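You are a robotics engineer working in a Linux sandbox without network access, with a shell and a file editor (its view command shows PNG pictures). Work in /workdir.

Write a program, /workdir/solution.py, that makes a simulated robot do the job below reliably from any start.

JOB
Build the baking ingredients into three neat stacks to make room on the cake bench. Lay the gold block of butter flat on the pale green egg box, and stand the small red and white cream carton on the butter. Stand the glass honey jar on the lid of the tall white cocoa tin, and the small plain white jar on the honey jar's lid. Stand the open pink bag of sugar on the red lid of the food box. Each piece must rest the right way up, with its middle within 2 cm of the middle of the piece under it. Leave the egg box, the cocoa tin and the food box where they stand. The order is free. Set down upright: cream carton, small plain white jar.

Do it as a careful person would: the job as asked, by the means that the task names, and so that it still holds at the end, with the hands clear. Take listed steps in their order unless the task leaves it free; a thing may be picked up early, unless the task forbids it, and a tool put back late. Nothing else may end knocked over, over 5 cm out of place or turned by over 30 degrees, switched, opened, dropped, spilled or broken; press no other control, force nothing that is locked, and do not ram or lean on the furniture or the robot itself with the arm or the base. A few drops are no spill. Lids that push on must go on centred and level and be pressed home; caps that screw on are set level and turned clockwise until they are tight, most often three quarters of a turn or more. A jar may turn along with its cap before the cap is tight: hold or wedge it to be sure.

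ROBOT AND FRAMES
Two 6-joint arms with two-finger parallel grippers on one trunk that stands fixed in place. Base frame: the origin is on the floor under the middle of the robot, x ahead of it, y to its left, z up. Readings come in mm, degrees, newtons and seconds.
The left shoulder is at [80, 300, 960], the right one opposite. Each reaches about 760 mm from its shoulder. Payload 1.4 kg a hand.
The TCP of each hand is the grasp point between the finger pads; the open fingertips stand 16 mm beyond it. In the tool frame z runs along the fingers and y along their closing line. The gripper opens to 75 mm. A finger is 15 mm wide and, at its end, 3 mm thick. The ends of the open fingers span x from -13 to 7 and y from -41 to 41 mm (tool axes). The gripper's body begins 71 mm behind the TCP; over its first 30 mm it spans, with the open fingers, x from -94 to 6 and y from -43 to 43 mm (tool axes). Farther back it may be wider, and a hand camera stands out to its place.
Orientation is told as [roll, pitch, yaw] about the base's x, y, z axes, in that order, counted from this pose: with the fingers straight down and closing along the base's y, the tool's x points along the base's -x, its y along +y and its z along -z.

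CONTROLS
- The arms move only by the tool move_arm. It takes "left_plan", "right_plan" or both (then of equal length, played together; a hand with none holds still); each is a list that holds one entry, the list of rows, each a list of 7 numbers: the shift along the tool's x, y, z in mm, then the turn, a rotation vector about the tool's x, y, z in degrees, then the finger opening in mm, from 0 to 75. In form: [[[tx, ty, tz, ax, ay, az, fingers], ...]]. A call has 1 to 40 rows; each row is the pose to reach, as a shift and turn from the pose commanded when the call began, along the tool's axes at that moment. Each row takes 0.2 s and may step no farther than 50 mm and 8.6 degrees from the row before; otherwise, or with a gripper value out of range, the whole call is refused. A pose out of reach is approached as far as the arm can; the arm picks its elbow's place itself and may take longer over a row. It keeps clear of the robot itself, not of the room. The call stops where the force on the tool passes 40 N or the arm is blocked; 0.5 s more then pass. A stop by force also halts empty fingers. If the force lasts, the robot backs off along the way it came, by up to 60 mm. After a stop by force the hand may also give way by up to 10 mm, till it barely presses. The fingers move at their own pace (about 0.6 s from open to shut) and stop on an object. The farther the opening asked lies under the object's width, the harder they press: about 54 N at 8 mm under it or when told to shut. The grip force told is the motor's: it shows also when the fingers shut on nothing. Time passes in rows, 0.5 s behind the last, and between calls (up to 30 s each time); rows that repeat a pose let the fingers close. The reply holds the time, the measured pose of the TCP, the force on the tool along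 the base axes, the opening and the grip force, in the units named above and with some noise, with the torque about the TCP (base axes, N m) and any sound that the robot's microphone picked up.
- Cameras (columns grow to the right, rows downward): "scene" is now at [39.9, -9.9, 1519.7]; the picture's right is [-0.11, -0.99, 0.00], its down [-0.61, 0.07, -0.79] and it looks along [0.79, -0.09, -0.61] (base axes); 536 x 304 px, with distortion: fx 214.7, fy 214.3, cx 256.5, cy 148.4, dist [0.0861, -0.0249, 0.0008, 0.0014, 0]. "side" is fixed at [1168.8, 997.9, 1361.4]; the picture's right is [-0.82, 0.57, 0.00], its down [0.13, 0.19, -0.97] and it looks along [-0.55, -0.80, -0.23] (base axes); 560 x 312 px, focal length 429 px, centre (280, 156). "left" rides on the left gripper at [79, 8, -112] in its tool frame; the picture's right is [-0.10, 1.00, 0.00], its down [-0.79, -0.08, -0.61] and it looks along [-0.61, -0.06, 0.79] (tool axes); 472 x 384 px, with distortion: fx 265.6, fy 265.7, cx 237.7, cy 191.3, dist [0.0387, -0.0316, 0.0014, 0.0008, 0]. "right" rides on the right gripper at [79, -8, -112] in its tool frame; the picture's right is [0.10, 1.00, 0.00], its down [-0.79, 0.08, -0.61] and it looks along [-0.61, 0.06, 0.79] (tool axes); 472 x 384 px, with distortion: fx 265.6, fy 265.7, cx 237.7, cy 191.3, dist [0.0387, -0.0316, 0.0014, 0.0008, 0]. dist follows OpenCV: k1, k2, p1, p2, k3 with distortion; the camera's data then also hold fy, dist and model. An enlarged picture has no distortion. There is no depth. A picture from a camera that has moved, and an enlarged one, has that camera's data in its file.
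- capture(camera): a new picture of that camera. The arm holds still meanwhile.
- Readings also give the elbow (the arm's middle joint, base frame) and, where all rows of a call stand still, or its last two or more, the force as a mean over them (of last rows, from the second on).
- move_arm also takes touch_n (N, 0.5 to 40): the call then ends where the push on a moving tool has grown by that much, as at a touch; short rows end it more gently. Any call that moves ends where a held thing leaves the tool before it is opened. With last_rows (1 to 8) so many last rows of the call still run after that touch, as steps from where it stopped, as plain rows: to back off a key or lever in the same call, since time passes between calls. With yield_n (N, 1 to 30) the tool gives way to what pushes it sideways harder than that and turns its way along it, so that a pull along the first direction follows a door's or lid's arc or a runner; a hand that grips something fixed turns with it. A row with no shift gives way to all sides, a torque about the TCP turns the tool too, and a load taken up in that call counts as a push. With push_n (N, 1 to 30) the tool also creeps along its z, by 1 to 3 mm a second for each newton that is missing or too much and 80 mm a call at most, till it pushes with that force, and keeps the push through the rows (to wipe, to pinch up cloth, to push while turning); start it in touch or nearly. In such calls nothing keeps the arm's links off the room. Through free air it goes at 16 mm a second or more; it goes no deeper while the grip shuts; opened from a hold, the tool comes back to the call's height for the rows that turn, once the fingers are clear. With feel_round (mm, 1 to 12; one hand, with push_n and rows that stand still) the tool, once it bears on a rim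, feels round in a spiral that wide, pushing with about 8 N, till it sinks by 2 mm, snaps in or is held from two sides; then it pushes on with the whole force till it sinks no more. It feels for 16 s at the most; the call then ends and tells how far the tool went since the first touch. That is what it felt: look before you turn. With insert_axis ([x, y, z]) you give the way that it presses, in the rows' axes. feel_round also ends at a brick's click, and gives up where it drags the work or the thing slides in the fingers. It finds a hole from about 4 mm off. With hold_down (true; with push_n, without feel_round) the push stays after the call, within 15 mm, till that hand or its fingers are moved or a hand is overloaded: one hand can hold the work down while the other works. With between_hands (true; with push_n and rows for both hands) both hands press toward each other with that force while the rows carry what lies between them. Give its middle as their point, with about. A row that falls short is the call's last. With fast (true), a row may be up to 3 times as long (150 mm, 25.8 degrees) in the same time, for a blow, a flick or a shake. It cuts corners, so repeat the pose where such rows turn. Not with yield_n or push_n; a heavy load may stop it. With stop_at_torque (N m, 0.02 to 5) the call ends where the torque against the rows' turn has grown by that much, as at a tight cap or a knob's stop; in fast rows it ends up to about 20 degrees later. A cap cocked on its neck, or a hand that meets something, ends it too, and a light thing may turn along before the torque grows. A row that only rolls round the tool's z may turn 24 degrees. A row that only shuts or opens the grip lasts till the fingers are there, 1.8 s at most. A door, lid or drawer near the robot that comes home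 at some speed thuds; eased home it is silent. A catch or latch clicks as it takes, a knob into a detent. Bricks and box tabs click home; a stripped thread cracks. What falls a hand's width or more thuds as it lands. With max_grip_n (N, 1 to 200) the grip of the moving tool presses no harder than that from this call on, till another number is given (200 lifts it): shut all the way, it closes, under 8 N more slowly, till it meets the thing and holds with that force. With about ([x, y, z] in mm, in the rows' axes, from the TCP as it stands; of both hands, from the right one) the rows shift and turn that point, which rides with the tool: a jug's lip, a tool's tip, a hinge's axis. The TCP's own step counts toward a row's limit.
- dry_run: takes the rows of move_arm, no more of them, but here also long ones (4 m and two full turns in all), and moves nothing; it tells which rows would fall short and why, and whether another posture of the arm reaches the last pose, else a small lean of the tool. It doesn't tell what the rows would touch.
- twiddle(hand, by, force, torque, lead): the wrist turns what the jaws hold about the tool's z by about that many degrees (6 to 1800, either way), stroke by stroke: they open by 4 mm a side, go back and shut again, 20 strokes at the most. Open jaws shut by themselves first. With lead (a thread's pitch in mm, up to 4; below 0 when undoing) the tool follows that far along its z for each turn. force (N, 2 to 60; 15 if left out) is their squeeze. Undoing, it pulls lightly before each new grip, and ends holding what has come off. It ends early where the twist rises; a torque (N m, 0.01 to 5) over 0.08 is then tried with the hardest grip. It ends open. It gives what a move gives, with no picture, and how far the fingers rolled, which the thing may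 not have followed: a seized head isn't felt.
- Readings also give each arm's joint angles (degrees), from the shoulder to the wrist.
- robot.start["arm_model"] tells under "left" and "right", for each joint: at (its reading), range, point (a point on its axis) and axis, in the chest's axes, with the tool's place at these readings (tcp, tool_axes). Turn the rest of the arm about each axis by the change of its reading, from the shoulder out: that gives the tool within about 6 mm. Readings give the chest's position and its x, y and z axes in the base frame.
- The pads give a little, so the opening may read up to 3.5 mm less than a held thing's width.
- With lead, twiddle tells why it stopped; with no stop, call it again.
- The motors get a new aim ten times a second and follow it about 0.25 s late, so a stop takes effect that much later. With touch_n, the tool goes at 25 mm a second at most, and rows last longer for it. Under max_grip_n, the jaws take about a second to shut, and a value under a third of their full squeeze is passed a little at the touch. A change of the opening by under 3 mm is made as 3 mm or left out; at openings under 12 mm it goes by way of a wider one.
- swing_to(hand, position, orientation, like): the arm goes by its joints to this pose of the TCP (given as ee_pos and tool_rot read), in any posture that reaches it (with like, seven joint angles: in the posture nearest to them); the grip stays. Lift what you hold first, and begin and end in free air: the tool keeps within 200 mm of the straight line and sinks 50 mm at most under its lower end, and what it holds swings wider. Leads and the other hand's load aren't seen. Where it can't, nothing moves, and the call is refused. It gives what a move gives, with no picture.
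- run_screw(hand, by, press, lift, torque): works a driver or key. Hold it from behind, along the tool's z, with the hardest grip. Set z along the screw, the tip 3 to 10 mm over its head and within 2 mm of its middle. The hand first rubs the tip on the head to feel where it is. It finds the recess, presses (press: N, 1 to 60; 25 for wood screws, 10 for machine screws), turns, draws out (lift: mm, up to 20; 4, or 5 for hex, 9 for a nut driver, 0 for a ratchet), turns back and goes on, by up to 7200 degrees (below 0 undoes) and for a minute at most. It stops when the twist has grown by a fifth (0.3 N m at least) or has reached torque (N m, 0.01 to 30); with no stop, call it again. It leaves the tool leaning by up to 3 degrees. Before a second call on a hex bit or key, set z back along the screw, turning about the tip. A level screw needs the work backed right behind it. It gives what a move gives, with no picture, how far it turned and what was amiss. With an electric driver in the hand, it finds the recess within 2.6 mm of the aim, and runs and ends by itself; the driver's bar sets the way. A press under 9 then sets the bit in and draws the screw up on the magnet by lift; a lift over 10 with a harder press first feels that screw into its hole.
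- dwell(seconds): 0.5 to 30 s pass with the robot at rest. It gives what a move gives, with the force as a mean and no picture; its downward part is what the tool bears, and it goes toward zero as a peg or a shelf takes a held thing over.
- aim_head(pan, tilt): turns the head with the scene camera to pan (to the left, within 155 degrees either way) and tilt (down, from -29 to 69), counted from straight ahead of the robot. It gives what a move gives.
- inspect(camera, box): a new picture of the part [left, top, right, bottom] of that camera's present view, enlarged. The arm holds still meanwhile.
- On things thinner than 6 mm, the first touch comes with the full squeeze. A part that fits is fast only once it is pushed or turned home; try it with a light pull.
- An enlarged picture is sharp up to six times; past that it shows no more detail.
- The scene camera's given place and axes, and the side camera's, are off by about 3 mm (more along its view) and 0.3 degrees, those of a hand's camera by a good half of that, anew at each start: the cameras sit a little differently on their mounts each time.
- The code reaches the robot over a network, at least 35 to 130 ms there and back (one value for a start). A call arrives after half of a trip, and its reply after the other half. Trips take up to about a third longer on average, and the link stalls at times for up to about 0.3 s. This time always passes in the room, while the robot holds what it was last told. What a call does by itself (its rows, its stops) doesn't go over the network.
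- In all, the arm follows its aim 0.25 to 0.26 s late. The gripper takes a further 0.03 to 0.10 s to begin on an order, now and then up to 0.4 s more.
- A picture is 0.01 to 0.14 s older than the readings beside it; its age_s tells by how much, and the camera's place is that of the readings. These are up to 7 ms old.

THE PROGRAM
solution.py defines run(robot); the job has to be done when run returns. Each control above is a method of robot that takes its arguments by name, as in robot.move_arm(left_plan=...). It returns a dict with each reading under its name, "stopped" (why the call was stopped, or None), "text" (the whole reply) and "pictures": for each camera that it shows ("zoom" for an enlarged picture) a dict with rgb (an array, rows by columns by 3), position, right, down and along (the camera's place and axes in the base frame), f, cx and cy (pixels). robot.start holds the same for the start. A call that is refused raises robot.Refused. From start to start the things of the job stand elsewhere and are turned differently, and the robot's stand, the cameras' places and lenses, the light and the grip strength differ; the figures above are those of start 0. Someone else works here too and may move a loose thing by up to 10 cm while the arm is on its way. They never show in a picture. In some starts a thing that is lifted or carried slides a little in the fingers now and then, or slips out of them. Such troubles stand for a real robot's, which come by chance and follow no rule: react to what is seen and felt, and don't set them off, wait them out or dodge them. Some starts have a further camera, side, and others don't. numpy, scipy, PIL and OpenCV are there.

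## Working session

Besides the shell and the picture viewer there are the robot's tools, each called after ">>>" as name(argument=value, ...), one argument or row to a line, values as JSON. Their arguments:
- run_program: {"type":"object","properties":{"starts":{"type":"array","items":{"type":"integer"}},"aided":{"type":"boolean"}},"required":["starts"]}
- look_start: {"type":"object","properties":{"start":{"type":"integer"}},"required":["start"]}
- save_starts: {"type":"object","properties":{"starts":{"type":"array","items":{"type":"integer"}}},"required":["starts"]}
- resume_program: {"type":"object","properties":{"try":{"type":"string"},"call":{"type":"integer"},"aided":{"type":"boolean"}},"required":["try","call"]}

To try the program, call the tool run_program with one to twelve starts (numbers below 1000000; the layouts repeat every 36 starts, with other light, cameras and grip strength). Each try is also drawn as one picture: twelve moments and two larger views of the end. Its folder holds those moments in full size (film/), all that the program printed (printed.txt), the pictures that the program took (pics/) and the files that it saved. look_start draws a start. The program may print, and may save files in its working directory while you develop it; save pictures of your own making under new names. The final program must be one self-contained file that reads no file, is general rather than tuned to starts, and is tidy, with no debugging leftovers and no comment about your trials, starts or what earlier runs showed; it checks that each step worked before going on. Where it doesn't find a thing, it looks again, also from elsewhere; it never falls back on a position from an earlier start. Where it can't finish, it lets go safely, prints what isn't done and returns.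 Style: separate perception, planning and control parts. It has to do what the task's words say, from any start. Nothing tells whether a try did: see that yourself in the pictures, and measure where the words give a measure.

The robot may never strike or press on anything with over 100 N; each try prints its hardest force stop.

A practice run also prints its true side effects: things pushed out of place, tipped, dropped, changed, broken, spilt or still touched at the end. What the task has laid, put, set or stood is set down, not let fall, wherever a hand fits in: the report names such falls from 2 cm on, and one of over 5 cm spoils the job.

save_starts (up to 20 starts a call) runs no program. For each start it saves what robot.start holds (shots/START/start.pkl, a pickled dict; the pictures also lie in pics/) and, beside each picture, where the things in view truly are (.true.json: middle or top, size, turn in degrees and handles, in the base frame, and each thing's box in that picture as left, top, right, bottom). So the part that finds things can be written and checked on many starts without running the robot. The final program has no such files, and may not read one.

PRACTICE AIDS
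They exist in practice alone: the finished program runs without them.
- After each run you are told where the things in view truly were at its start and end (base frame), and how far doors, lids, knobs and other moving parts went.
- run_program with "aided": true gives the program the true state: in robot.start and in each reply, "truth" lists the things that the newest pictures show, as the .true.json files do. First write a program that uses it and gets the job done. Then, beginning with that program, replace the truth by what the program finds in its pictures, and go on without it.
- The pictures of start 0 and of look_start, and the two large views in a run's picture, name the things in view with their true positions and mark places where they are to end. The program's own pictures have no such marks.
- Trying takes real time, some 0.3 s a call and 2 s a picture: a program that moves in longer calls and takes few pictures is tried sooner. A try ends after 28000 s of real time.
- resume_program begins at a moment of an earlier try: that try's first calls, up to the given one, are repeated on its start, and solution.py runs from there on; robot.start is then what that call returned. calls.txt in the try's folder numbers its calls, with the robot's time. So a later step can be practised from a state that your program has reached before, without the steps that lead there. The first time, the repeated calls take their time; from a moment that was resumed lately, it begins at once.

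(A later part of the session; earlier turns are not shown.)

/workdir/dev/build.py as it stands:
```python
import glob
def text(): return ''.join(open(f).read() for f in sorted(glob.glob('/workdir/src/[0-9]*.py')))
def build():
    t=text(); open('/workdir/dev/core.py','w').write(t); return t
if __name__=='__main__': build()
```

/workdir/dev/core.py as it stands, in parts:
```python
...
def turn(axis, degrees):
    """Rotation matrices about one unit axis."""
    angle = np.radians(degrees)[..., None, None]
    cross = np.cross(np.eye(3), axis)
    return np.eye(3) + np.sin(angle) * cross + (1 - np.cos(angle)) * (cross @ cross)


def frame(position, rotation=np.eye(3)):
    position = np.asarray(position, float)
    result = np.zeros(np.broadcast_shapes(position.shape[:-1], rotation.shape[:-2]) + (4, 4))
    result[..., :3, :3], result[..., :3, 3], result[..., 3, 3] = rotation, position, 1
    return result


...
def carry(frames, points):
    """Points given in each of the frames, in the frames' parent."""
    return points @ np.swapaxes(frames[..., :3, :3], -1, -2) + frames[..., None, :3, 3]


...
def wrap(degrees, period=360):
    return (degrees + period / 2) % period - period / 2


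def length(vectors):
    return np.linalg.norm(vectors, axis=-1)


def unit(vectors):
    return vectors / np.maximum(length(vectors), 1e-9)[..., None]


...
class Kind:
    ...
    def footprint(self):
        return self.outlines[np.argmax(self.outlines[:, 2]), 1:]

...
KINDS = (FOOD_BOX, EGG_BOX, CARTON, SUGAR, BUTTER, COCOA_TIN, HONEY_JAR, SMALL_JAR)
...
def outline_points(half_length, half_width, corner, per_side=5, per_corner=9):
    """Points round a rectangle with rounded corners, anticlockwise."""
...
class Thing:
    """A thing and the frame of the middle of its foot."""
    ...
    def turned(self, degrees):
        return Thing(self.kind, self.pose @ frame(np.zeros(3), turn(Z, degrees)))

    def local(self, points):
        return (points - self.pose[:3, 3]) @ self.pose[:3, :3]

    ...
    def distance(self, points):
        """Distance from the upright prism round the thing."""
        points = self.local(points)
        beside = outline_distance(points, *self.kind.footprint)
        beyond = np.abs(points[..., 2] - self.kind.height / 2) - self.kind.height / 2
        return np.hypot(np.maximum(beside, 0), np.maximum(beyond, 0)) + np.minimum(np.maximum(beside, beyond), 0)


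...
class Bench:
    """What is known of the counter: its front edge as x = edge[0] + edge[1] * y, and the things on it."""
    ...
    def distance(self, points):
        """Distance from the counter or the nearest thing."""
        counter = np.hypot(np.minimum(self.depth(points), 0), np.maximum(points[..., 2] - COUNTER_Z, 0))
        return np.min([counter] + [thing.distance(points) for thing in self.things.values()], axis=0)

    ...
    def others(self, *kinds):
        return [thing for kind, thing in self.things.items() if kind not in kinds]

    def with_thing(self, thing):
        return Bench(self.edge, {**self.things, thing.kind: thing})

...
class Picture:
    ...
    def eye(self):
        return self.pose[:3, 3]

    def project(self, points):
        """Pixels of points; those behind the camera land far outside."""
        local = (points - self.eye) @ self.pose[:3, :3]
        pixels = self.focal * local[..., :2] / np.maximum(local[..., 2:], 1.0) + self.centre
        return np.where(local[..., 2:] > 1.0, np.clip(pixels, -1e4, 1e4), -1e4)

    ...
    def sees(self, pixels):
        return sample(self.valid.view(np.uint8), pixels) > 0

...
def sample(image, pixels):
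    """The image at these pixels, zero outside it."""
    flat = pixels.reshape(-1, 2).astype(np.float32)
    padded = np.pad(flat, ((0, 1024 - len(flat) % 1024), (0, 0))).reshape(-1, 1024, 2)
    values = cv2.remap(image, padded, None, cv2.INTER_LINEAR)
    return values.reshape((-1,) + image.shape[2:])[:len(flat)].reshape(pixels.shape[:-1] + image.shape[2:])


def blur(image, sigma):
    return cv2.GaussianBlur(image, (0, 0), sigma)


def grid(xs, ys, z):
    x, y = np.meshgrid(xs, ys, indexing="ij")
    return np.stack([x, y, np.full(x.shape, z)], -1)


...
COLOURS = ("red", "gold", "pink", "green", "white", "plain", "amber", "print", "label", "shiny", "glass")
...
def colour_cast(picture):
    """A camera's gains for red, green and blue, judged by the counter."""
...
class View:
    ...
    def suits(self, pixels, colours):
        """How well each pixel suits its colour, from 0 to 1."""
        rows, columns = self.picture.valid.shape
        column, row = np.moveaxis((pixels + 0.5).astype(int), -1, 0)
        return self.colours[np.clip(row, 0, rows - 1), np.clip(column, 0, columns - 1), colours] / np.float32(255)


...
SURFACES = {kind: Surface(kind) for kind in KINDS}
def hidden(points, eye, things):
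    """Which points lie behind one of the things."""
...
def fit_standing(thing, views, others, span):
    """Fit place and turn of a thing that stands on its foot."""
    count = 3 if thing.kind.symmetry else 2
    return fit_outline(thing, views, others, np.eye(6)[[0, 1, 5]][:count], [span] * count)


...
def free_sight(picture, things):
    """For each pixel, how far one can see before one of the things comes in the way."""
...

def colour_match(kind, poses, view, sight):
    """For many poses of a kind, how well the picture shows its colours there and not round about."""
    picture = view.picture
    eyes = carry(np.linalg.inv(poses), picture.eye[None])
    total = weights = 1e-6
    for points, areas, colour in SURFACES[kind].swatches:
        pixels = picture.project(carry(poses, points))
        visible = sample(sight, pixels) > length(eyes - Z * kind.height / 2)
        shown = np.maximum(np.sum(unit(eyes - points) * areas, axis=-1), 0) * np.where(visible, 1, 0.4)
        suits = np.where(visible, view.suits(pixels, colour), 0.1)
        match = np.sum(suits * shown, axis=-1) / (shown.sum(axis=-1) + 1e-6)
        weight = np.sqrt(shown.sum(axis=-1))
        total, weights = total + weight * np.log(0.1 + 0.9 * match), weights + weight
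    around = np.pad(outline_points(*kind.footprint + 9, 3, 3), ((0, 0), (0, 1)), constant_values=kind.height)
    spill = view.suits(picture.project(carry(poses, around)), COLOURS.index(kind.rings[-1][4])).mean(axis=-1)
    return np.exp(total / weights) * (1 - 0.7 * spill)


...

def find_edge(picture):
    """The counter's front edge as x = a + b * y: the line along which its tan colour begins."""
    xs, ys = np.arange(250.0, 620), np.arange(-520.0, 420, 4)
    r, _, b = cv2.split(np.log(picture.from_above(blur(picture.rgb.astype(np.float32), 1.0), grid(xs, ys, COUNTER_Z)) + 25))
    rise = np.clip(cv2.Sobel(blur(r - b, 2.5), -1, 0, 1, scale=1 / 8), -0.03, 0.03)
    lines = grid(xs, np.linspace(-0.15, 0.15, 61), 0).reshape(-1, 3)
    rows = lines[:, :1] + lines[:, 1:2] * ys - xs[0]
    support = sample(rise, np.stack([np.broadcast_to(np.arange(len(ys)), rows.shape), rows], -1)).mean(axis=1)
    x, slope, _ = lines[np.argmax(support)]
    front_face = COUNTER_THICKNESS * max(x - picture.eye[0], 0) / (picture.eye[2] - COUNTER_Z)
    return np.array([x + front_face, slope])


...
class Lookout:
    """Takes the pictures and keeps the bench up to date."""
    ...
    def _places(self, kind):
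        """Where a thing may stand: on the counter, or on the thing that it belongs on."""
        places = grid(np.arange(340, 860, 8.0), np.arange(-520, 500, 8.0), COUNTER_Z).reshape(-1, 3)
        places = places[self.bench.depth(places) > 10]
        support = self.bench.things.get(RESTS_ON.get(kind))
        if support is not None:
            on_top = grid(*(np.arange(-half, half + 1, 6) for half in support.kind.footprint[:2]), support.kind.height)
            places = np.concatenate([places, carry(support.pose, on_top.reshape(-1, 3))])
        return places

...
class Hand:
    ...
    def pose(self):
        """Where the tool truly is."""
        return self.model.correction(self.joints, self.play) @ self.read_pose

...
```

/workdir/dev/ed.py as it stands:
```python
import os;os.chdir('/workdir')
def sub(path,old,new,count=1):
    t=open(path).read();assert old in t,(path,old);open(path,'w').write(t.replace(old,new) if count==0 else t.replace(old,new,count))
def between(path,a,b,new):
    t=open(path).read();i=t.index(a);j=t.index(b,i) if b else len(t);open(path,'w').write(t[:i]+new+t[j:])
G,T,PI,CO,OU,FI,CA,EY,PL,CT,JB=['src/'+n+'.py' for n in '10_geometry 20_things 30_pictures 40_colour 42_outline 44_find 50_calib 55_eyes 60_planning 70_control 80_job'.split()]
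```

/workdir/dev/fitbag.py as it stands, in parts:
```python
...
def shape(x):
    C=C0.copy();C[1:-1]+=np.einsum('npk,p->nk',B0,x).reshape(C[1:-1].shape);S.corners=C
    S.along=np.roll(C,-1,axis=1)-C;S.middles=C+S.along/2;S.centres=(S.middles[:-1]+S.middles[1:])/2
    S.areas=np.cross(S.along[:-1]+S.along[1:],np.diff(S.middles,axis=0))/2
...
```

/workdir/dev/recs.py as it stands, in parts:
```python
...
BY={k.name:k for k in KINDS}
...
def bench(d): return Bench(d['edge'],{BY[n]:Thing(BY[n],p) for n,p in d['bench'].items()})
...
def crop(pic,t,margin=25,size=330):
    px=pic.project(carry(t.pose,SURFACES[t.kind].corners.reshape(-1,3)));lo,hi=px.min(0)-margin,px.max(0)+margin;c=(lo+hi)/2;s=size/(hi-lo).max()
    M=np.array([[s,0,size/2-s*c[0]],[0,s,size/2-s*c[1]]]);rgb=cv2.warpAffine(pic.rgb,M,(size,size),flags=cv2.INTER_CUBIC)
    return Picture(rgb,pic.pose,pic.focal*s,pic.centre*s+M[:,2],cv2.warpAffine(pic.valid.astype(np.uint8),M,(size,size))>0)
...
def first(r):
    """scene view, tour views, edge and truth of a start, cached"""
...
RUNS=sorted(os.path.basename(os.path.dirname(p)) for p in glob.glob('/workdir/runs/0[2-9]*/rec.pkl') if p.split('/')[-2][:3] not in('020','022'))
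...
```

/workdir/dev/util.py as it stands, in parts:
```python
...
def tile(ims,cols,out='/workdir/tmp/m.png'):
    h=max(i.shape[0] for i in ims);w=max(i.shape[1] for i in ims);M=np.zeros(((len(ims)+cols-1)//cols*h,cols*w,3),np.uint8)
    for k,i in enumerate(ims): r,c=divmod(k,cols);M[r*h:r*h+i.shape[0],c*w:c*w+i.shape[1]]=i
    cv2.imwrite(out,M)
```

```bash
cd /workdir; grep -nE -A14 "CLOSE small" runs/023_start9/log.txt | cut -c1-230 | tail -14; for f in runs/023_*/log.txt; do grep -B2 -h "fingers (75" $f | grep -E "go [2-9] " | sed -E 's/.*go ([0-9]) .* at\[([^]]*)\] err\[([^]]*)\].*open ([0-9.]+).*/\4 z \2 err \3/' ; done | sort | cut -c1-120
```

```text
203-[ 486.5 #312]   go 1 10.0 r at[ 520.4 -229.8  949.4] err[-0.3 -2.2 -1.9 -0.2  0.3 -0.1] dq[-0.2  0.7 -0.4 -0.2 -0.3 -0.4] gap 3  open 74.6 f[-3.2 -0.3  0.5]
204-[ 487.5 #313]   go 1 10.0 r at[ 520.6 -231.1  948.4] err[-0.5 -1.  -1.  -0.2  0.2 -0. ] dq[-0.2  0.5  0.2  0.2 -0.3 -0.5] gap 6  open 74.6 f[-0.3  0.6  0.7]
205-[ 487.5 #313]  settled 1.4 F [3.1 7.1 4.  4.3 3.5 3.4] b [-0.4 -0.1 -1.  -1.1 -0.3 -1.5]
206-[ 490.1 #314]   go 1 10.0 r at[ 578.8 -232.2  936.6] err[ 0.4  0.2  0.4 -0.  -0.   0.2] dq[-0.2  0.7 -0.6  0.3 -0.5 -0.5] gap 4  open 74.6 f[-3.7  0.9  0.9]
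207-[ 490.1 #314]  settled 0.6 F [3.3 7.2 4.3 4.4 4.5 3.8] b [-0.6 -0.1 -1.2 -1.1 -1.  -1.8]
208-      truth small jar: [580.0, -235.0, 943.0] -> [581.0, -239.0, 943.0] foot 910.0 yaw -88.0 tilt 0
209-[ 492.2 #315]  fingers (0.0,) {'max_grip_n': 35} r at[ 579.4 -232.3  935.3] err[-0.3  0.3  1.7  0.3 -0.3 -0.1] dq[-0.1  0.5 -0.3  0.  -0.1 -0.2] gap 3  open 51.5 f[-4.  -0.3  0.4] 33.1
210-      truth small jar: [581.0, -239.0, 943.0] -> [582.0, -240.0, 990.0] foot 957.0 yaw -89.0 tilt 2
211-[ 495.0 #317]   go 2 10.0 r at[ 581.4 -232.9  982. ] err[-2.2  0.9 -7.  -0.2  1.4  0.3] dq[ 0.1 -1.2 -0.9 -0.3  0.   0.1] gap 19 B28 open 51.5 f[ 0.2 -0.1 -3.9]
212-[ 495.0 #318] SLIDE small jar 0 true foot-held 0.0 tilt 2
213-      truth small jar: [582.0, -240.0, 989.0] -> [681.0, -210.0, 1217.0] foot 1183.0 yaw -82.0 tilt 1
214-[ 500.3 #319]   go 3 24.0 r at[ 679.5 -201.3 1209.4] err[ 0.6 -3.  -7.9  0.   1.3 -0.4] dq[ 0.2  0.3 -0.6 -0.9 -0.2 -0.2] gap 6 B31 open 51.5 f[-5.8  0.3 -3.8]
215-[ 500.3 #320] SLIDE small jar 0 true foot-held 0.6 tilt 1
216-[ 500.3 #322] SUPPORT honey 0.07 [112.8 -79.  128.5]
51.3 z  576.2 -302.2  934.3 err  1.3  0.3 -0.3  0.1  0.2  0. 
51.8 z  578.9 -230.8  934.7 err  0.3  2.5 -0.7  0.1  0.4 -0. 
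52.0 z  698.6 -277.5 1164.9 err  0.2  0.7 -4.4 -0.1  0.7  0.1
52.1 z  580.5 -227.3  935.4 err -1.4  3.1 -1.4  0.2  0.4  0.1
52.8 z  578.5 -303.8  937.3 err -0.7  2.7 -3.3  0.2  0.8  0.3
52.8 z  649.1 -259.2 1166.9 err -1.1  0.9 -6.4 -0.1  1.4  0.2
53.1 z  577.  -305.1  938.  err -2.1  1.4 -4.   0.2  0.9  0.1
53.1 z  584.8 -293.6  936.9 err -2.3  4.5 -2.9  0.1  0.9  0.6
53.1 z  686.6 -333.9 1168.9 err  0.2  3.4 -8.4  0.   1.6  0.4
53.6 z  586.4 -296.7  935.8 err -0.9  4.2 -1.8  0.1  0.6  0.2
54.2 z  573.8 -303.7  942.9 err -0.4  4.  -0.9  0.   0.   0.5
54.2 z  584.3 -287.7  939.6 err -1.4  3.3 -5.6 -0.1  1.2  0.5
54.5 z  592.7 -297.8  938.8 err -2.6  2.1 -4.8  0.1  1.3  0.2
54.5 z  594.5 -298.   938.8 err -1.   2.1 -4.8 -0.   1.  -0.2
54.5 z  594.8 -299.3  937.6 err -1.7  3.9 -3.6 -0.1  0.9  0.3
54.5 z  595.6 -298.9  938.5 err -2.1  1.5 -4.5  0.1  1.2  0.1
54.5 z  693.6 -138.5 1176.1 err  0.8  1.6 -7.6 -0.4  1.1  0.4
54.8 z  574.5 -299.9  947.3 err -3.9  0.7 -5.3  0.2  1.2  0.2
54.8 z  678.2 -299.4 1170.2 err  0.8  0.1 -9.7 -0.   1.6 -0. 
54.9 z  541.4  155.2 1103.6 err  -4.1   0.4 -12.1   0.6   2.4  -0.2
54.9 z 460.4 266.  995.8 err  -6.1   2.6 -13.8  -0.    3.    0.1
55.1 z  573.  -302.4  944.5 err -0.1  2.7 -2.5  0.1  0.7  0.5
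55.1 z  589.  -298.1  939.6 err -2.   4.6 -5.6  0.   1.3  0.5
55.1 z  683.   289.8 1099.7 err -2.6  2.  -8.2  0.2  1.8 -0.1
55.2 z  566.1  113.2 1097.1 err -1.1 -0.1 -5.6  0.7  1.1 -0. 
55.2 z  629.8  135.3 1097.1 err  0.7 -1.  -5.6  0.2  0.6 -0.2
55.2 z  643.8  182.6 1095.7 err  0.6 -0.6 -4.2 -0.1  0.5 -0. 
55.2 z  690.5  286.  1098.5 err -0.4 -0.6 -7.  -0.1  1.1  0.3
55.3 z  578.8 -362.1 1174.9 err -0.5  0.2 -6.4  0.2  1.4  0.1
55.3 z 519.  131.1 946.1 err -0.8 -1.1 -4.1 -0.6  0.6  0. 
55.4 z  631.1 -242.5 1174.8 err  -1.2   1.  -14.3  -0.3   2.5  -0. 
55.4 z  671.7  265.9 1096.  err  1.5 -0.6 -4.5 -0.2  0.2 -0. 
59.4 z  644.7  -95.6 1050.  err  1.9 -0.   0.   0.  -0.2 -0.1
59.4 z  691.     9.3 1052.9 err  1.  -1.1 -2.9  0.1 -0.3 -0.2
59.4 z  709.1  -86.9 1052.  err  0.6 -1.6 -2.  -0.1  0.4  0.1
59.4 z  713.8  -39.5 1053.  err  0.  -1.3 -3.  -0.4  0.6 -0.2
59.5 z  612.9  -46.5 1054.6 err -0.5  1.5 -4.6 -0.2  0.2  0.2
59.5 z  660.2  -91.7 1071.7 err   0.3   0.8 -11.7  -0.4   1.    0.2
59.5 z  717.3  -40.6 1054.5 err -1.5  3.5 -4.5 -0.3  0.4  0.4
59.6 z  701.7   18.3 1063.3 err -1.3  0.4 -3.3  0.5  0.6  0.1
61.7 z  675.1  262.3 1007.8 err  0.5 -0.9 -1.8 -0.1 -0.1  0. 
61.8 z  564.3  114.6 1007.  err  0.2 -1.  -4.  -0.5  0.4  0. 
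61.8 z  632.7  132.4 1006.9 err -2.   1.2 -2.9  0.1  0.8  0.1
61.9 z  532.4  148.2 1007.8 err  0.9 -0.2  9.2  0.8 -0.9  0.1
61.9 z  625.6  191.7 1009.2 err  0.5  0.9 -6.2  0.3  0.8 -0. 
61.9 z  666.7  305.4 1008.9 err -1.5  0.2 -6.9 -0.3  1.5  0.3
62.0 z  691.   282.9 1009.7 err -1.3  0.  -7.7 -0.2  1.8  0.1
68.2 z  578.3 -360.5 1090.4 err -3.   1.  -4.9  0.3  1.3 -0.1
68.3 z  675.6 -295.6 1088.2 err -0.7 -2.  -2.7 -0.   0.9 -0.3
68.4 z  684.9 -326.8 1091.3 err -1.1  2.3 -5.8  0.2  1.3  0. 
68.6 z  624.2 -235.5 1091.9 err -2.2 -4.1 -6.4 -0.2  1.4  0.1
68.6 z  689.  -135.4 1089.7 err -0.   0.4 -4.2 -0.4  0.5 -0.1
69.0 z  649.4 -258.6 1099.4 err -1.4 -0.6 -5.9 -0.1  1.2 -0.2
69.0 z  699.5 -273.1 1091.2 err -1.4  1.9 -5.7  0.2  1.3 -0.1
69.3 z  683.9 -339.5 1091.1 err -4.   1.4 -5.6 -0.3  1.7  0.1
```

```bash
cd /workdir; sed -n 216,224p runs/023_start9/log.txt | cut -c1-230; for s in 38 36 42 16; do grep -A6 "SUPPORT honey" runs/023_start$s/log.txt | cut -c1-200; done
```

```text
[ 500.3 #322] SUPPORT honey 0.07 [112.8 -79.  128.5]
      truth small jar: [681.0, -210.0, 1217.0] -> [680.0, -212.0, 1164.0] foot 1130.0 yaw -82.0 tilt 1
[ 503.4 #323]   go 2 10.0 r at[ 678.8 -205.4 1156.5] err[ 1.4  1.1  4.   0.1 -0.8  0.1] dq[-0.1 -0.3 -0.1 -0.7  0.   0.1] gap 7  open 51.5 f[1.3 1.5 0. ]
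      truth small jar: [680.0, -212.0, 1164.0] -> [680.0, -212.0, 1153.0] foot 1118.0 yaw -82.0 tilt 2
[ 504.4 #324]   go 1 10.0 r at[ 678.4 -205.  1146.1] err[ 0.4 -0.4 10.4  0.3 -1.5 -0.1] dq[-0.  -1.  -0.2 -1.3 -0.3 -0.1] gap 18  open 51.5 f[5.  0.8 1. ]
      truth small jar: [680.0, -212.0, 1153.0] -> [598.0, -199.0, 946.0] foot 913.0 yaw -117.0 tilt 180
      ! heard thud
[ 506.1 #325]  fingers (75.0,) {} r at[ 679.5 -204.7 1149.3] err[-0.8 -0.7  7.2  0.3 -0.8 -0.2] dq[-0.  -1.  -0.1 -0.6 -0.2 -0. ] gap 14  open 74.6 f[3.6 0.7 0. ] 0.0
[ 509.4 #326]   go 1 10.0 r at[ 601.1 -214.  1171.6] err[-0.7  0.3 -1.2  0.   0.1  0.1] dq[ 0.1 -0.8  0.6 -0.5  0.2  0.2] gap 6  open 74.6 f[8.3 1.1 3.5]
[ 349.0 #210] SUPPORT honey 0.18 [12.2 -2.9 -0.5]
      truth small jar: [622.0, -245.0, 1208.0] -> [624.0, -244.0, 1172.0] foot 1138.0 yaw -78.0 tilt 1
[ 352.5 #211]   go 2 10.0 r at[ 631.1 -242.5 1174.8] err[ -1.2   1.  -14.3  -0.3   2.5  -0. ] dq[ 0.2 -0.1  0.8  1.6  0.  -0.1] gap 13  open 55.4 f[6.4 1.1 4.8]
[ 353.5 #212]   go 1 10.0 r at[ 629.9 -243.1 1175.6] err[ 1.1  0.5 -0.8 -0.1  0.2  0.1] dq[-0.   0.7 -1.1  0.9  0.1 -0.1] gap 2  open 55.4 f[-4.9 -0.4 -4.6]
[ 355.2 #213]  fingers (75.0,) {} r at[ 630.5 -242.9 1176.6] err[ 0.6  0.3 -1.8 -0.1  0.1  0.1] dq[ 0.1  0.4 -0.4  0.3  0.3 -0.1] gap 2  open 74.9 f[-3.1 -0.2 -2.5] 0.0
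[ 358.6 #214]   go 1 10.0 r at[ 553.1 -250.5 1196.2] err[ 1.1 -0.2 -0.8 -0.1 -0.   0.1] dq[-0.2 -0.6  0.4  0.4 -0.4 -0.1] gap 3  open 74.9 f[3.8 0.6 1.8]
[ 365.8 #215]   go 1 42.0 r at[ 131.1 -517.9 1030.4] err[-1.1 -2.1 -0.4  0.2  0.1 -0.2] dq[-0.6  0.8 -0.9  0.4 -0.  -0.3] gap 4  open 74.9 f[-0.1  2.9 -3. ]
[ 249.3 #164] SUPPORT honey 0.11 [ 4.2 -2.4 -0.5]
      truth small jar: [679.0, -301.0, 1213.0] -> [680.0, -300.0, 1172.0] foot 1138.0 yaw -84.0 tilt 0
[ 252.5 #165]   go 2 10.0 r at[ 678.2 -299.4 1170.2] err[ 0.8  0.1 -9.7 -0.   1.6 -0. ] dq[ 0.  -0.1  0.4  1.  -0.  -0.2] gap 7  open 54.8 f[ 6.5 -0.8  4. ]
[ 253.7 #166]   go 1 10.0 r at[ 676.4 -299.3 1171.3] err[ 1.8 -0.  -1.  -0.   0.1 -0. ] dq[ 0.   0.9 -1.1  0.5  0.1 -0. ] gap 4  open 54.8 f[-6.2 -0.5 -4.8]
[ 256.1 #167]  fingers (75.0,) {} r at[ 676.3 -299.3 1171.5] err[ 1.8 -0.  -1.3 -0.   0.1 -0. ] dq[ 0.1  0.9 -1.   0.4  0.2  0. ] gap 5  open 74.8 f[ 0.2  0.  -0.4] 0.0
[ 259.5 #168]   go 1 10.0 r at[ 598.2 -298.7 1184.4] err[ 1.2 -0.6 -0.3 -0.  -0.1 -0. ] dq[-0.  -0.8  0.5 -0.5 -0.  -0. ] gap 6  open 74.8 f[4.5 0.3 2.3]
[ 267.3 #169]   go 1 42.0 r at[ 130.6 -520.  1029.4] err[-0.6  0.   0.6 -0.2 -0.1 -0.1] dq[-0.3  0.2 -0.4  0.1 -0.1 -0.3] gap 2  open 74.8 f[-1.6  5.5 -4.9]
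[ 391.8 #243] SUPPORT honey 0.13 [10.4 -1.9 -0.5]
      truth small jar: [688.0, -136.0, 1212.0] -> [689.0, -138.0, 1172.0] foot 1138.0 yaw -78.0 tilt 1
[ 395.1 #244]   go 2 10.0 r at[ 693.6 -138.5 1176.1] err[ 0.8  1.6 -7.6 -0.4  1.1  0.4] dq[ 0.1 -0.2  0.3  0.9  0.  -0.1] gap 4  open 54.5 f[5.2 1.8 1.9]
[ 396.1 #245]   go 1 10.0 r at[ 693.3 -138.9 1176.5] err[ 0.3  0.4 -0.4 -0.1  0.1 -0. ] dq[-0.3  0.8 -0.7  0.9 -0.6 -0.1] gap 7  open 54.5 f[-6.7 -0.9 -2.1]
[ 397.6 #246]  fingers (75.0,) {} r at[ 693.2 -138.7 1176.5] err[ 0.4  0.3 -0.4 -0.   0.1 -0.3] dq[-0.2  0.8 -0.8  1.  -0.2 -0.1] gap 7  open 74.5 f[-5.2 -1.  -1.4] 0.1
[ 401.0 #247]   go 1 10.0 r at[ 617.8 -163.1 1169.8] err[ 0.  -0.  -0.7  0.   0.  -0. ] dq[-0.3 -0.8  0.4 -0.6 -0.6  0.2] gap 8  open 74.5 f[4.  1.6 0.3]
[ 409.7 #248]   go 1 42.0 r at[ 131.3 -518.3 1029.4] err[-1.3 -1.7  0.6 -1.1  0.5 -0.1] dq[-0.2  0.2 -0.3 -0.   0.3 -0.1] gap 2  open 74.5 f[ 0.5  3.  -2.3]
[ 348.6 #232] SUPPORT honey 0.15 [ 5.4 -1.2 -0.5]
      truth small jar: [696.0, -280.0, 1221.0] -> [696.0, -281.0, 1172.0] foot 1138.0 yaw -84.0 tilt 1
[ 351.8 #233]   go 2 10.0 r at[ 698.6 -277.5 1164.9] err[ 0.2  0.7 -4.4 -0.1  0.7  0.1] dq[-0.1 -0.2  0.4  0.3 -0.1  0.1] gap 3  open 52.0 f[3.9 0.  2.6]
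[ 352.8 #234]   go 1 10.0 r at[ 699.  -277.1 1164.6] err[-0.4 -0.4  0.3 -0.   0.1 -0. ] dq[-0.   0.5 -0.6  0.1 -0.2 -0.2] gap 2  open 52.0 f[-8.5 -0.4 -4.3]
[ 355.3 #235]  fingers (75.0,) {} r at[ 698.9 -277.1 1165. ] err[-0.3 -0.4 -0.1 -0.   0.1 -0. ] dq[-0.   0.5 -0.5 -0.  -0.2 -0.2] gap 2  open 75.0 f[-0.5 -0.5 -1. ] 0.1
[ 358.7 #236]   go 1 10.0 r at[ 620.  -278.  1176.3] err[-0.1  0.6  2.5  0.1 -0.3  0. ] dq[ 0.1 -0.8  0.3 -0.4  0.3  0.1] gap 7  open 75.0 f[4.9 0.4 2.1]
[ 366.1 #237]   go 1 42.0 r at[ 131.2 -521.9 1028.8] err[-1.2  1.9  1.2  0.1  0.1 -0.1] dq[-0.3  0.4 -0.5  0.3  0.1 -0.2] gap 2  open 75.0 f[ 0.1  3.1 -1.8]
```

```bash
cd /workdir/dev; export OMP_NUM_THREADS=1; cp -r ../src ../tmp/src_run023; python3 - <<'E'
from ed import *
between(FI,'def colour_match','def find_edge','''def colours_in(view, kind, poses, others):
    """For many poses of a kind, how well a view shows its colours there and not round about, and what share of it."""
    picture = view.picture
    sight = free_sight(picture, others)
    eyes = carry(np.linalg.inv(poses), picture.eye[None])
    total = weights = seen = whole = 1e-6
    for points, areas, colour in SURFACES[kind].swatches:
        pixels = picture.project(carry(poses, points))
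        facing = np.maximum(np.sum(unit(eyes - points) * areas, axis=-1), 0)
        shown = facing * (sample(sight, pixels) > length(eyes - Z * kind.height / 2))
        area = shown.sum(axis=-1) + 1e-6
        match = np.sum(view.suits(pixels, colour) * shown, axis=-1) / area
        total, weights = total + np.sqrt(area) * np.log(0.1 + 0.9 * match), weights + np.sqrt(area)
        seen, whole = seen + area, whole + facing.sum(axis=-1)
    around = np.pad(outline_points(*kind.footprint + 9, 3, 3), ((0, 0), (0, 1)), constant_values=kind.height)
    spill = view.suits(picture.project(carry(poses, around)), COLOURS.index(kind.rings[-1][4])).mean(axis=-1)
    return np.exp(total / weights) * (1 - 0.7 * spill), seen / whole


def colour_match(kind, poses, views, others):
    """The views' common verdict on the colours at many poses; what none of them shows counts as a poor match."""
    total, weights = np.full(len(poses), 0.01), np.full(len(poses), 0.1)
    for view in views:
        pixels = view.picture.project(poses[:, :3, 3] + Z * kind.height / 2)
        inside = np.all((pixels > 0) & (pixels < view.picture.valid.shape[::-1]), axis=-1)
        if inside.any():
            match, share = colours_in(view, kind, poses[inside], others)
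            total[inside] += match * share ** 2
            weights[inside] += share ** 2
    return total / weights


def clearest(thing, views, others, count=5):
    """The views that show most of a thing."""
    def clarity(view):
        scale = view.picture.focal / length(thing.middle - view.picture.eye)
        return colours_in(view, thing.kind, thing.pose[None], others)[1][0] * min(scale, 0.8)

    return views if len(views) <= count else sorted(views, key=clarity)[-count:]


def likely_places(kind, places, views, others, count=5):
    """The best-coloured poses of a kind standing at the places, well apart."""
    period = kind.symmetry or 1
    rough = [colour_match(kind, frame(places, turn(Z, yaw)), views, others) for yaw in np.arange(0, period, 45)]
    places = places[np.argsort(-np.max(rough, axis=0))[:120]]
    poses = frame(places[:, None], turn(Z, np.arange(0, period, 10))).reshape(-1, 4, 4)
    scores = colour_match(kind, poses, views, others)
    result = []
    least = max(0.15, 0.55 * scores.max(initial=0))
    while len(result) < count and scores.max(initial=0) > least:
        best = poses[np.argmax(scores)]
        result.append(Thing(kind, best))
        scores[length(poses[:, :3, 3] - best[:3, 3]) < 22] = 0
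    return result


def belief(thing, views, others, span=9):
    """The thing fitted to the views, and how much its edges and colours speak for it."""
    views = clearest(thing, views, others)
    ways_round = (thing, thing.turned(180)) if thing.kind.crumple else (thing,)
    thing, edges = max((fit_standing(way, views, others, span) for way in ways_round), key=lambda fit: fit[1])
    return thing, edges * colour_match(thing.kind, thing.pose[None], views, others)[0]


def find(kind, places, views, others):
    """The likeliest pose of a kind at one of the places, and the belief in it."""
    for other in others:
        places = places[other.distance(places + Z * 15) > min(kind.footprint[1] - 12, 14)]
    found = [belief(guess, views, others) for guess in likely_places(kind, places, views, others)]
    if not found:
        return None, 0.0
    if kind.symmetry:
        best = max(found, key=lambda pair: pair[1])[0]
        found += [belief(best.turned(yaw), views, others) for yaw in (-30, -15, 15, 30, 45)]
    return belief(max(found, key=lambda pair: pair[1])[0], views, others, 5)


''')
sub(EY,'np.arange(340, 860, 8.0), np.arange(-520, 500, 8.0)','np.arange(340, 860, 10.0), np.arange(-520, 500, 10.0)')
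E
cat > t5.py <<'E'
from recs import *
np.set_printoptions(precision=2)
mode=sys.argv[1]
for r in sys.argv[2:] or RUNS:
    V,edge,T=first(r);L=Lookout.__new__(Lookout);L.bench=Bench(edge);line=r[1:3]+'_'+r[9:];t0=time.time();tt=0
    if mode=='s': V=V[:1]
    for k in KINDS:
        places=L._places(k);others=L.bench.others();t0=time.time()
        f,b=find(k,places,V,others);tt+=time.time()-t0
        if f is None: line+=f' | {k.name[:3]} NONE';continue
        ref=T.get(k,f)
        f2,b2=find(k,places[length(places-ref.pose[:3,3])>50],V,others)
        if f2 is not None and length(f2.middle-ref.middle)<30: b2=0
        line+=f' | {k.name[:3]} {100*b:.0f}/{100*b2:.0f} {length(f.middle-ref.middle):.0f}'+(f' {wrap(f.yaw-ref.yaw,k.symmetry):.0f}d' if k.symmetry else '')
        L.bench=L.bench.with_thing(f)
    print(line,'%.0fs'%tt,flush=True)
E
python3 build.py; (timeout 570 python3 t5.py m 021_start12 021_start13 021_start15 021_start20 021_start22 021_start23 023_start16 023_start18 > ../tmp/a.txt &  timeout 570 python3 t5.py m 023_start{36,37,38,39,42,47,5,9} > ../tmp/b.txt; wait); cat ../tmp/a.txt ../tmp/b.txt
```

```text
21_12 | foo 55/23 3 1d | egg 17/7 1 1d | cre 18/5 0 -0d | bag 21/3 2 2d | but 35/4 2 0d | coc 34/3 3 | hon 14/2 4 | sma 15/5 2 20s
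21_13 | foo 61/24 1 0d | egg 21/8 1 0d | cre 30/4 0 -2d | bag 20/4 1 1d | but 43/7 1 0d | coc 29/5 1 | hon 16/1 1 | sma 17/4 1 21s
21_15 | foo 56/23 2 0d | egg 9/4 1 -1d | cre 30/4 1 -1d | bag 23/0 1 -1d | but 43/9 1 -0d | coc 30/5 0 | hon 20/2 2 | sma 11/5 2 19s
21_20 | foo 34/12 1 -0d | egg 16/6 3 -0d | cre 35/3 3 2d | bag 31/8 0 0d | but 47/12 1 1d | coc 29/6 4 | hon 15/0 3 | sma 19/8 3 20s
21_22 | foo 44/18 0 -0d | egg 3/3 233 -72d | cre 23/3 2 -1d | bag 19/2 0 1d | but 42/9 1 -0d | coc 37/2 1 | hon 12/1 1 | sma 14/3 2 20s
21_23 | foo 58/22 1 0d | egg 17/6 1 0d | cre 23/2 1 -3d | bag 23/0 1 1d | but 37/7 0 0d | coc 30/3 1 | hon 16/1 1 | sma 14/4 1 21s
23_16 | foo 61/20 1 0d | egg 20/6 1 0d | cre 32/5 1 -1d | bag 25/0 1 -0d | but 49/10 0 0d | coc 32/7 3 | hon 19/2 0 | sma 13/3 3 23s
23_18 | foo 59/0 2 -1d | egg 21/6 1 -0d | cre 38/6 3 0d | bag 28/4 4 0d | but 43/11 3 0d | coc 32/5 5 | hon 21/1 3 | sma 19/6 7 24s
23_36 | foo 50/21 1 0d | egg 22/3 1 0d | cre 32/4 1 0d | bag 29/5 1 1d | but 42/12 1 0d | coc 25/5 3 | hon 19/1 0 | sma 13/6 3 22s
23_37 | foo 61/19 1 -0d | egg 24/9 1 0d | cre 27/3 1 2d | bag 15/3 1 -0d | but 41/7 1 0d | coc 30/2 0 | hon 14/1 1 | sma 19/3 0 26s
23_38 | foo 30/15 3 -2d | egg 16/8 1 -1d | cre 30/3 1 1d | bag 30/4 2 0d | but 49/6 1 0d | coc 35/3 3 | hon 21/3 2 | sma 13/5 4 24s
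23_39 | foo 62/23 2 0d | egg 4/4 699 -89d | cre 27/5 0 2d | bag 18/3 0 -1d | but 33/8 1 -0d | coc 30/4 1 | hon 24/2 0 | sma 15/3 2 24s
23_42 | foo 30/9 2 0d | egg 12/4 4 4d | cre 39/6 2 0d | bag 26/4 2 -0d | but 45/7 2 0d | coc 40/5 4 | hon 21/1 3 | sma 16/5 5 23s
23_47 | foo 47/16 1 0d | egg 22/3 0 -0d | cre 39/5 1 -0d | bag 29/4 0 0d | but 43/0 1 0d | coc 31/4 0 | hon 16/1 1 | sma 23/3 0 23s
23_5 | foo 42/15 2 0d | egg 19/2 0 -0d | cre 33/3 1 -0d | bag 24/0 1 0d | but 48/12 0 1d | coc 34/5 1 | hon 14/1 2 | sma 22/3 1 24s
23_9 | foo 38/15 0 0d | egg 6/5 36 -90d | cre 25/2 2 2d | bag 25/3 0 -0d | but 45/5 1 1d | coc 31/5 0 | hon 14/1 4 | sma 19/2 1 23s
```

```bash
cd /workdir/dev; export OMP_NUM_THREADS=1; cat > t6.py <<'E'
from recs import *
ims=[]
for r in sys.argv[3:]:
    V,edge,T=first(r);k=BY[sys.argv[1]];others=[t for t in T.values() if t.kind is not k]
    vs=clearest(T[k],V,others)[::-1][:4]
    for v in vs:
        c=crop(v.picture,T[k],margin=20,size=195);ims.append(c.rgb[...,::-1].copy())
        lay=v.colours[...,[COLOURS.index(n) for n in sys.argv[2].split(',')]]
        ims.append(crop(replace(v.picture,rgb=np.ascontiguousarray(lay)),T[k],margin=20,size=195).rgb[...,::-1].copy())
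        cv2.putText(ims[-2],f'{r[9:]} v{V.index(v)}',(3,14),0,0.45,(0,0,255),1)
tile(ims,8)
E
timeout 300 python3 t6.py "egg box" label,green,white 021_start22 023_start39 023_start9 021_start15 023_start42
```

```text
(no output)
```

View /workdir/tmp/m.png

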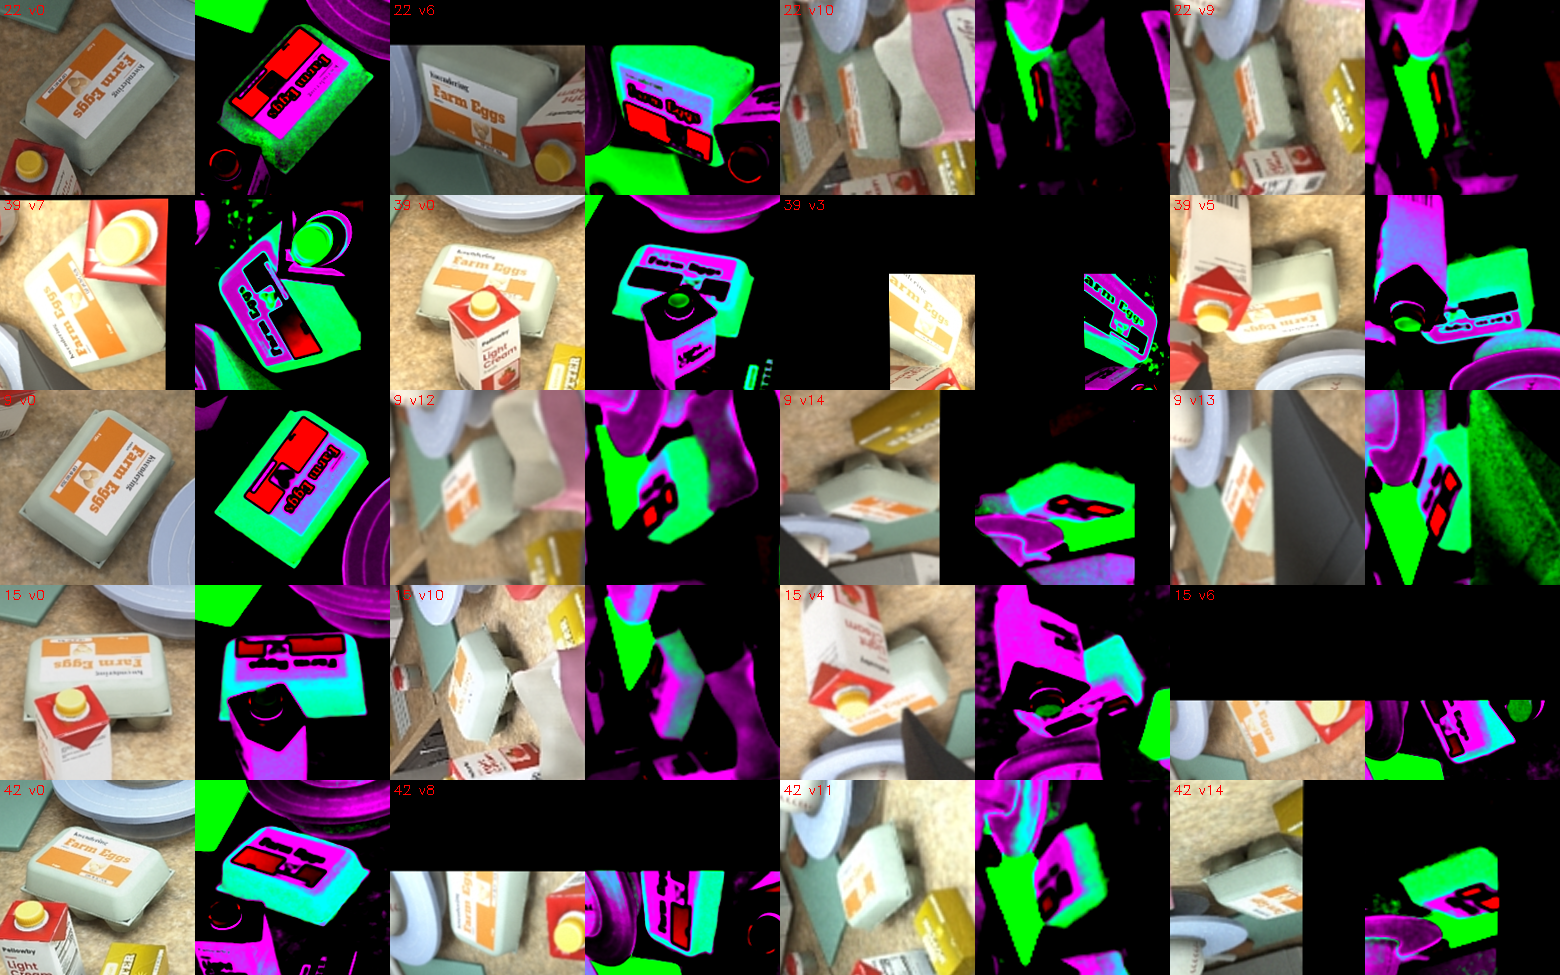

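```bash
cd /workdir/dev; export OMP_NUM_THREADS=1; python3 -c "import matplotlib; print(matplotlib.__version__)"; cat > t7.py <<'E'
from recs import *
out={}
for r in RUNS:
    V,edge,T=first(r)
    for vi,v in enumerate(V):
        pic=v.picture;cast=colour_cast(V[0].picture) if vi==0 else np.median([colour_cast(x.picture) for x in (V[1:1+(len(V)-1)//2] if vi<=(len(V)-1)//2 else V[1+(len(V)-1)//2:])],axis=0)
        L=np.log((blur(pic.rgb.astype(np.float32),0.8)+12)/np.float32(cast))
        def add(name,P,ok):
            px=pic.project(P);ok=ok&pic.sees(px)
            if ok.sum()>3: s=sample(L,px[ok]);out.setdefault(name,[]).append(np.c_[s[:,0]-s[:,1],s[:,2]-s[:,1],np.exp(s[:,1]),np.full(len(s),vi),np.full(len(s),RUNS.index(r))])
        for k,t in T.items():
            oth=[o for o in T.values() if o is not t]
            for i,(pts,areas,col) in enumerate(SURFACES[k].swatches):
                P=carry(t.pose,pts);f=np.sum(unit(t.local(pic.eye)-pts)*unit(areas),-1)>0.35
                add(f'{k.name}:{i}:{COLOURS[col]}',P,f&~hidden(P,pic.eye,oth))
        P=grid(np.arange(edge[0]+40,720,45),np.arange(-450,300,45),COUNTER_Z).reshape(-1,3)
        add('counter',P,~hidden(P,pic.eye,list(T.values())))
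out={k:np.concatenate(v) for k,v in out.items()};pickle.dump(out,open('/workdir/tmp/cols.pkl','wb'))
ims=[]
for k,a in out.items():
    im=np.full((260,260,3),255,np.uint8)
    X_=lambda w:(80+w*130).astype(int);Y_=lambda c:(50-c*130).astype(int)
    for g in np.arange(-1.5,1.6,.25): 
        c=(200,200,200) if abs(g)>.01 else (0,0,0);cv2.line(im,(int(80+g*130),0),(int(80+g*130),259),c);cv2.line(im,(0,int(50-g*130)),(259,int(50-g*130)),c)
    x,y=np.clip(X_(a[:,0]),0,259),np.clip(Y_(a[:,1]),0,259)
    col=cv2.applyColorMap(np.uint8(np.clip(a[:,2],0,255))[:,None],cv2.COLORMAP_JET)[:,0];im[y,x]=col
    cv2.putText(im,k,(3,252),0,0.45,(0,0,0),1);ims.append(im)
tile(ims,6)
E
timeout 500 python3 t7.py
```

```text
Traceback (most recent call last):
  File "<string>", line 1, in <module>
    import matplotlib; print(matplotlib.__version__)
    ^^^^^^^^^^^^^^^^^
ModuleNotFoundError: No module named 'matplotlib'
```

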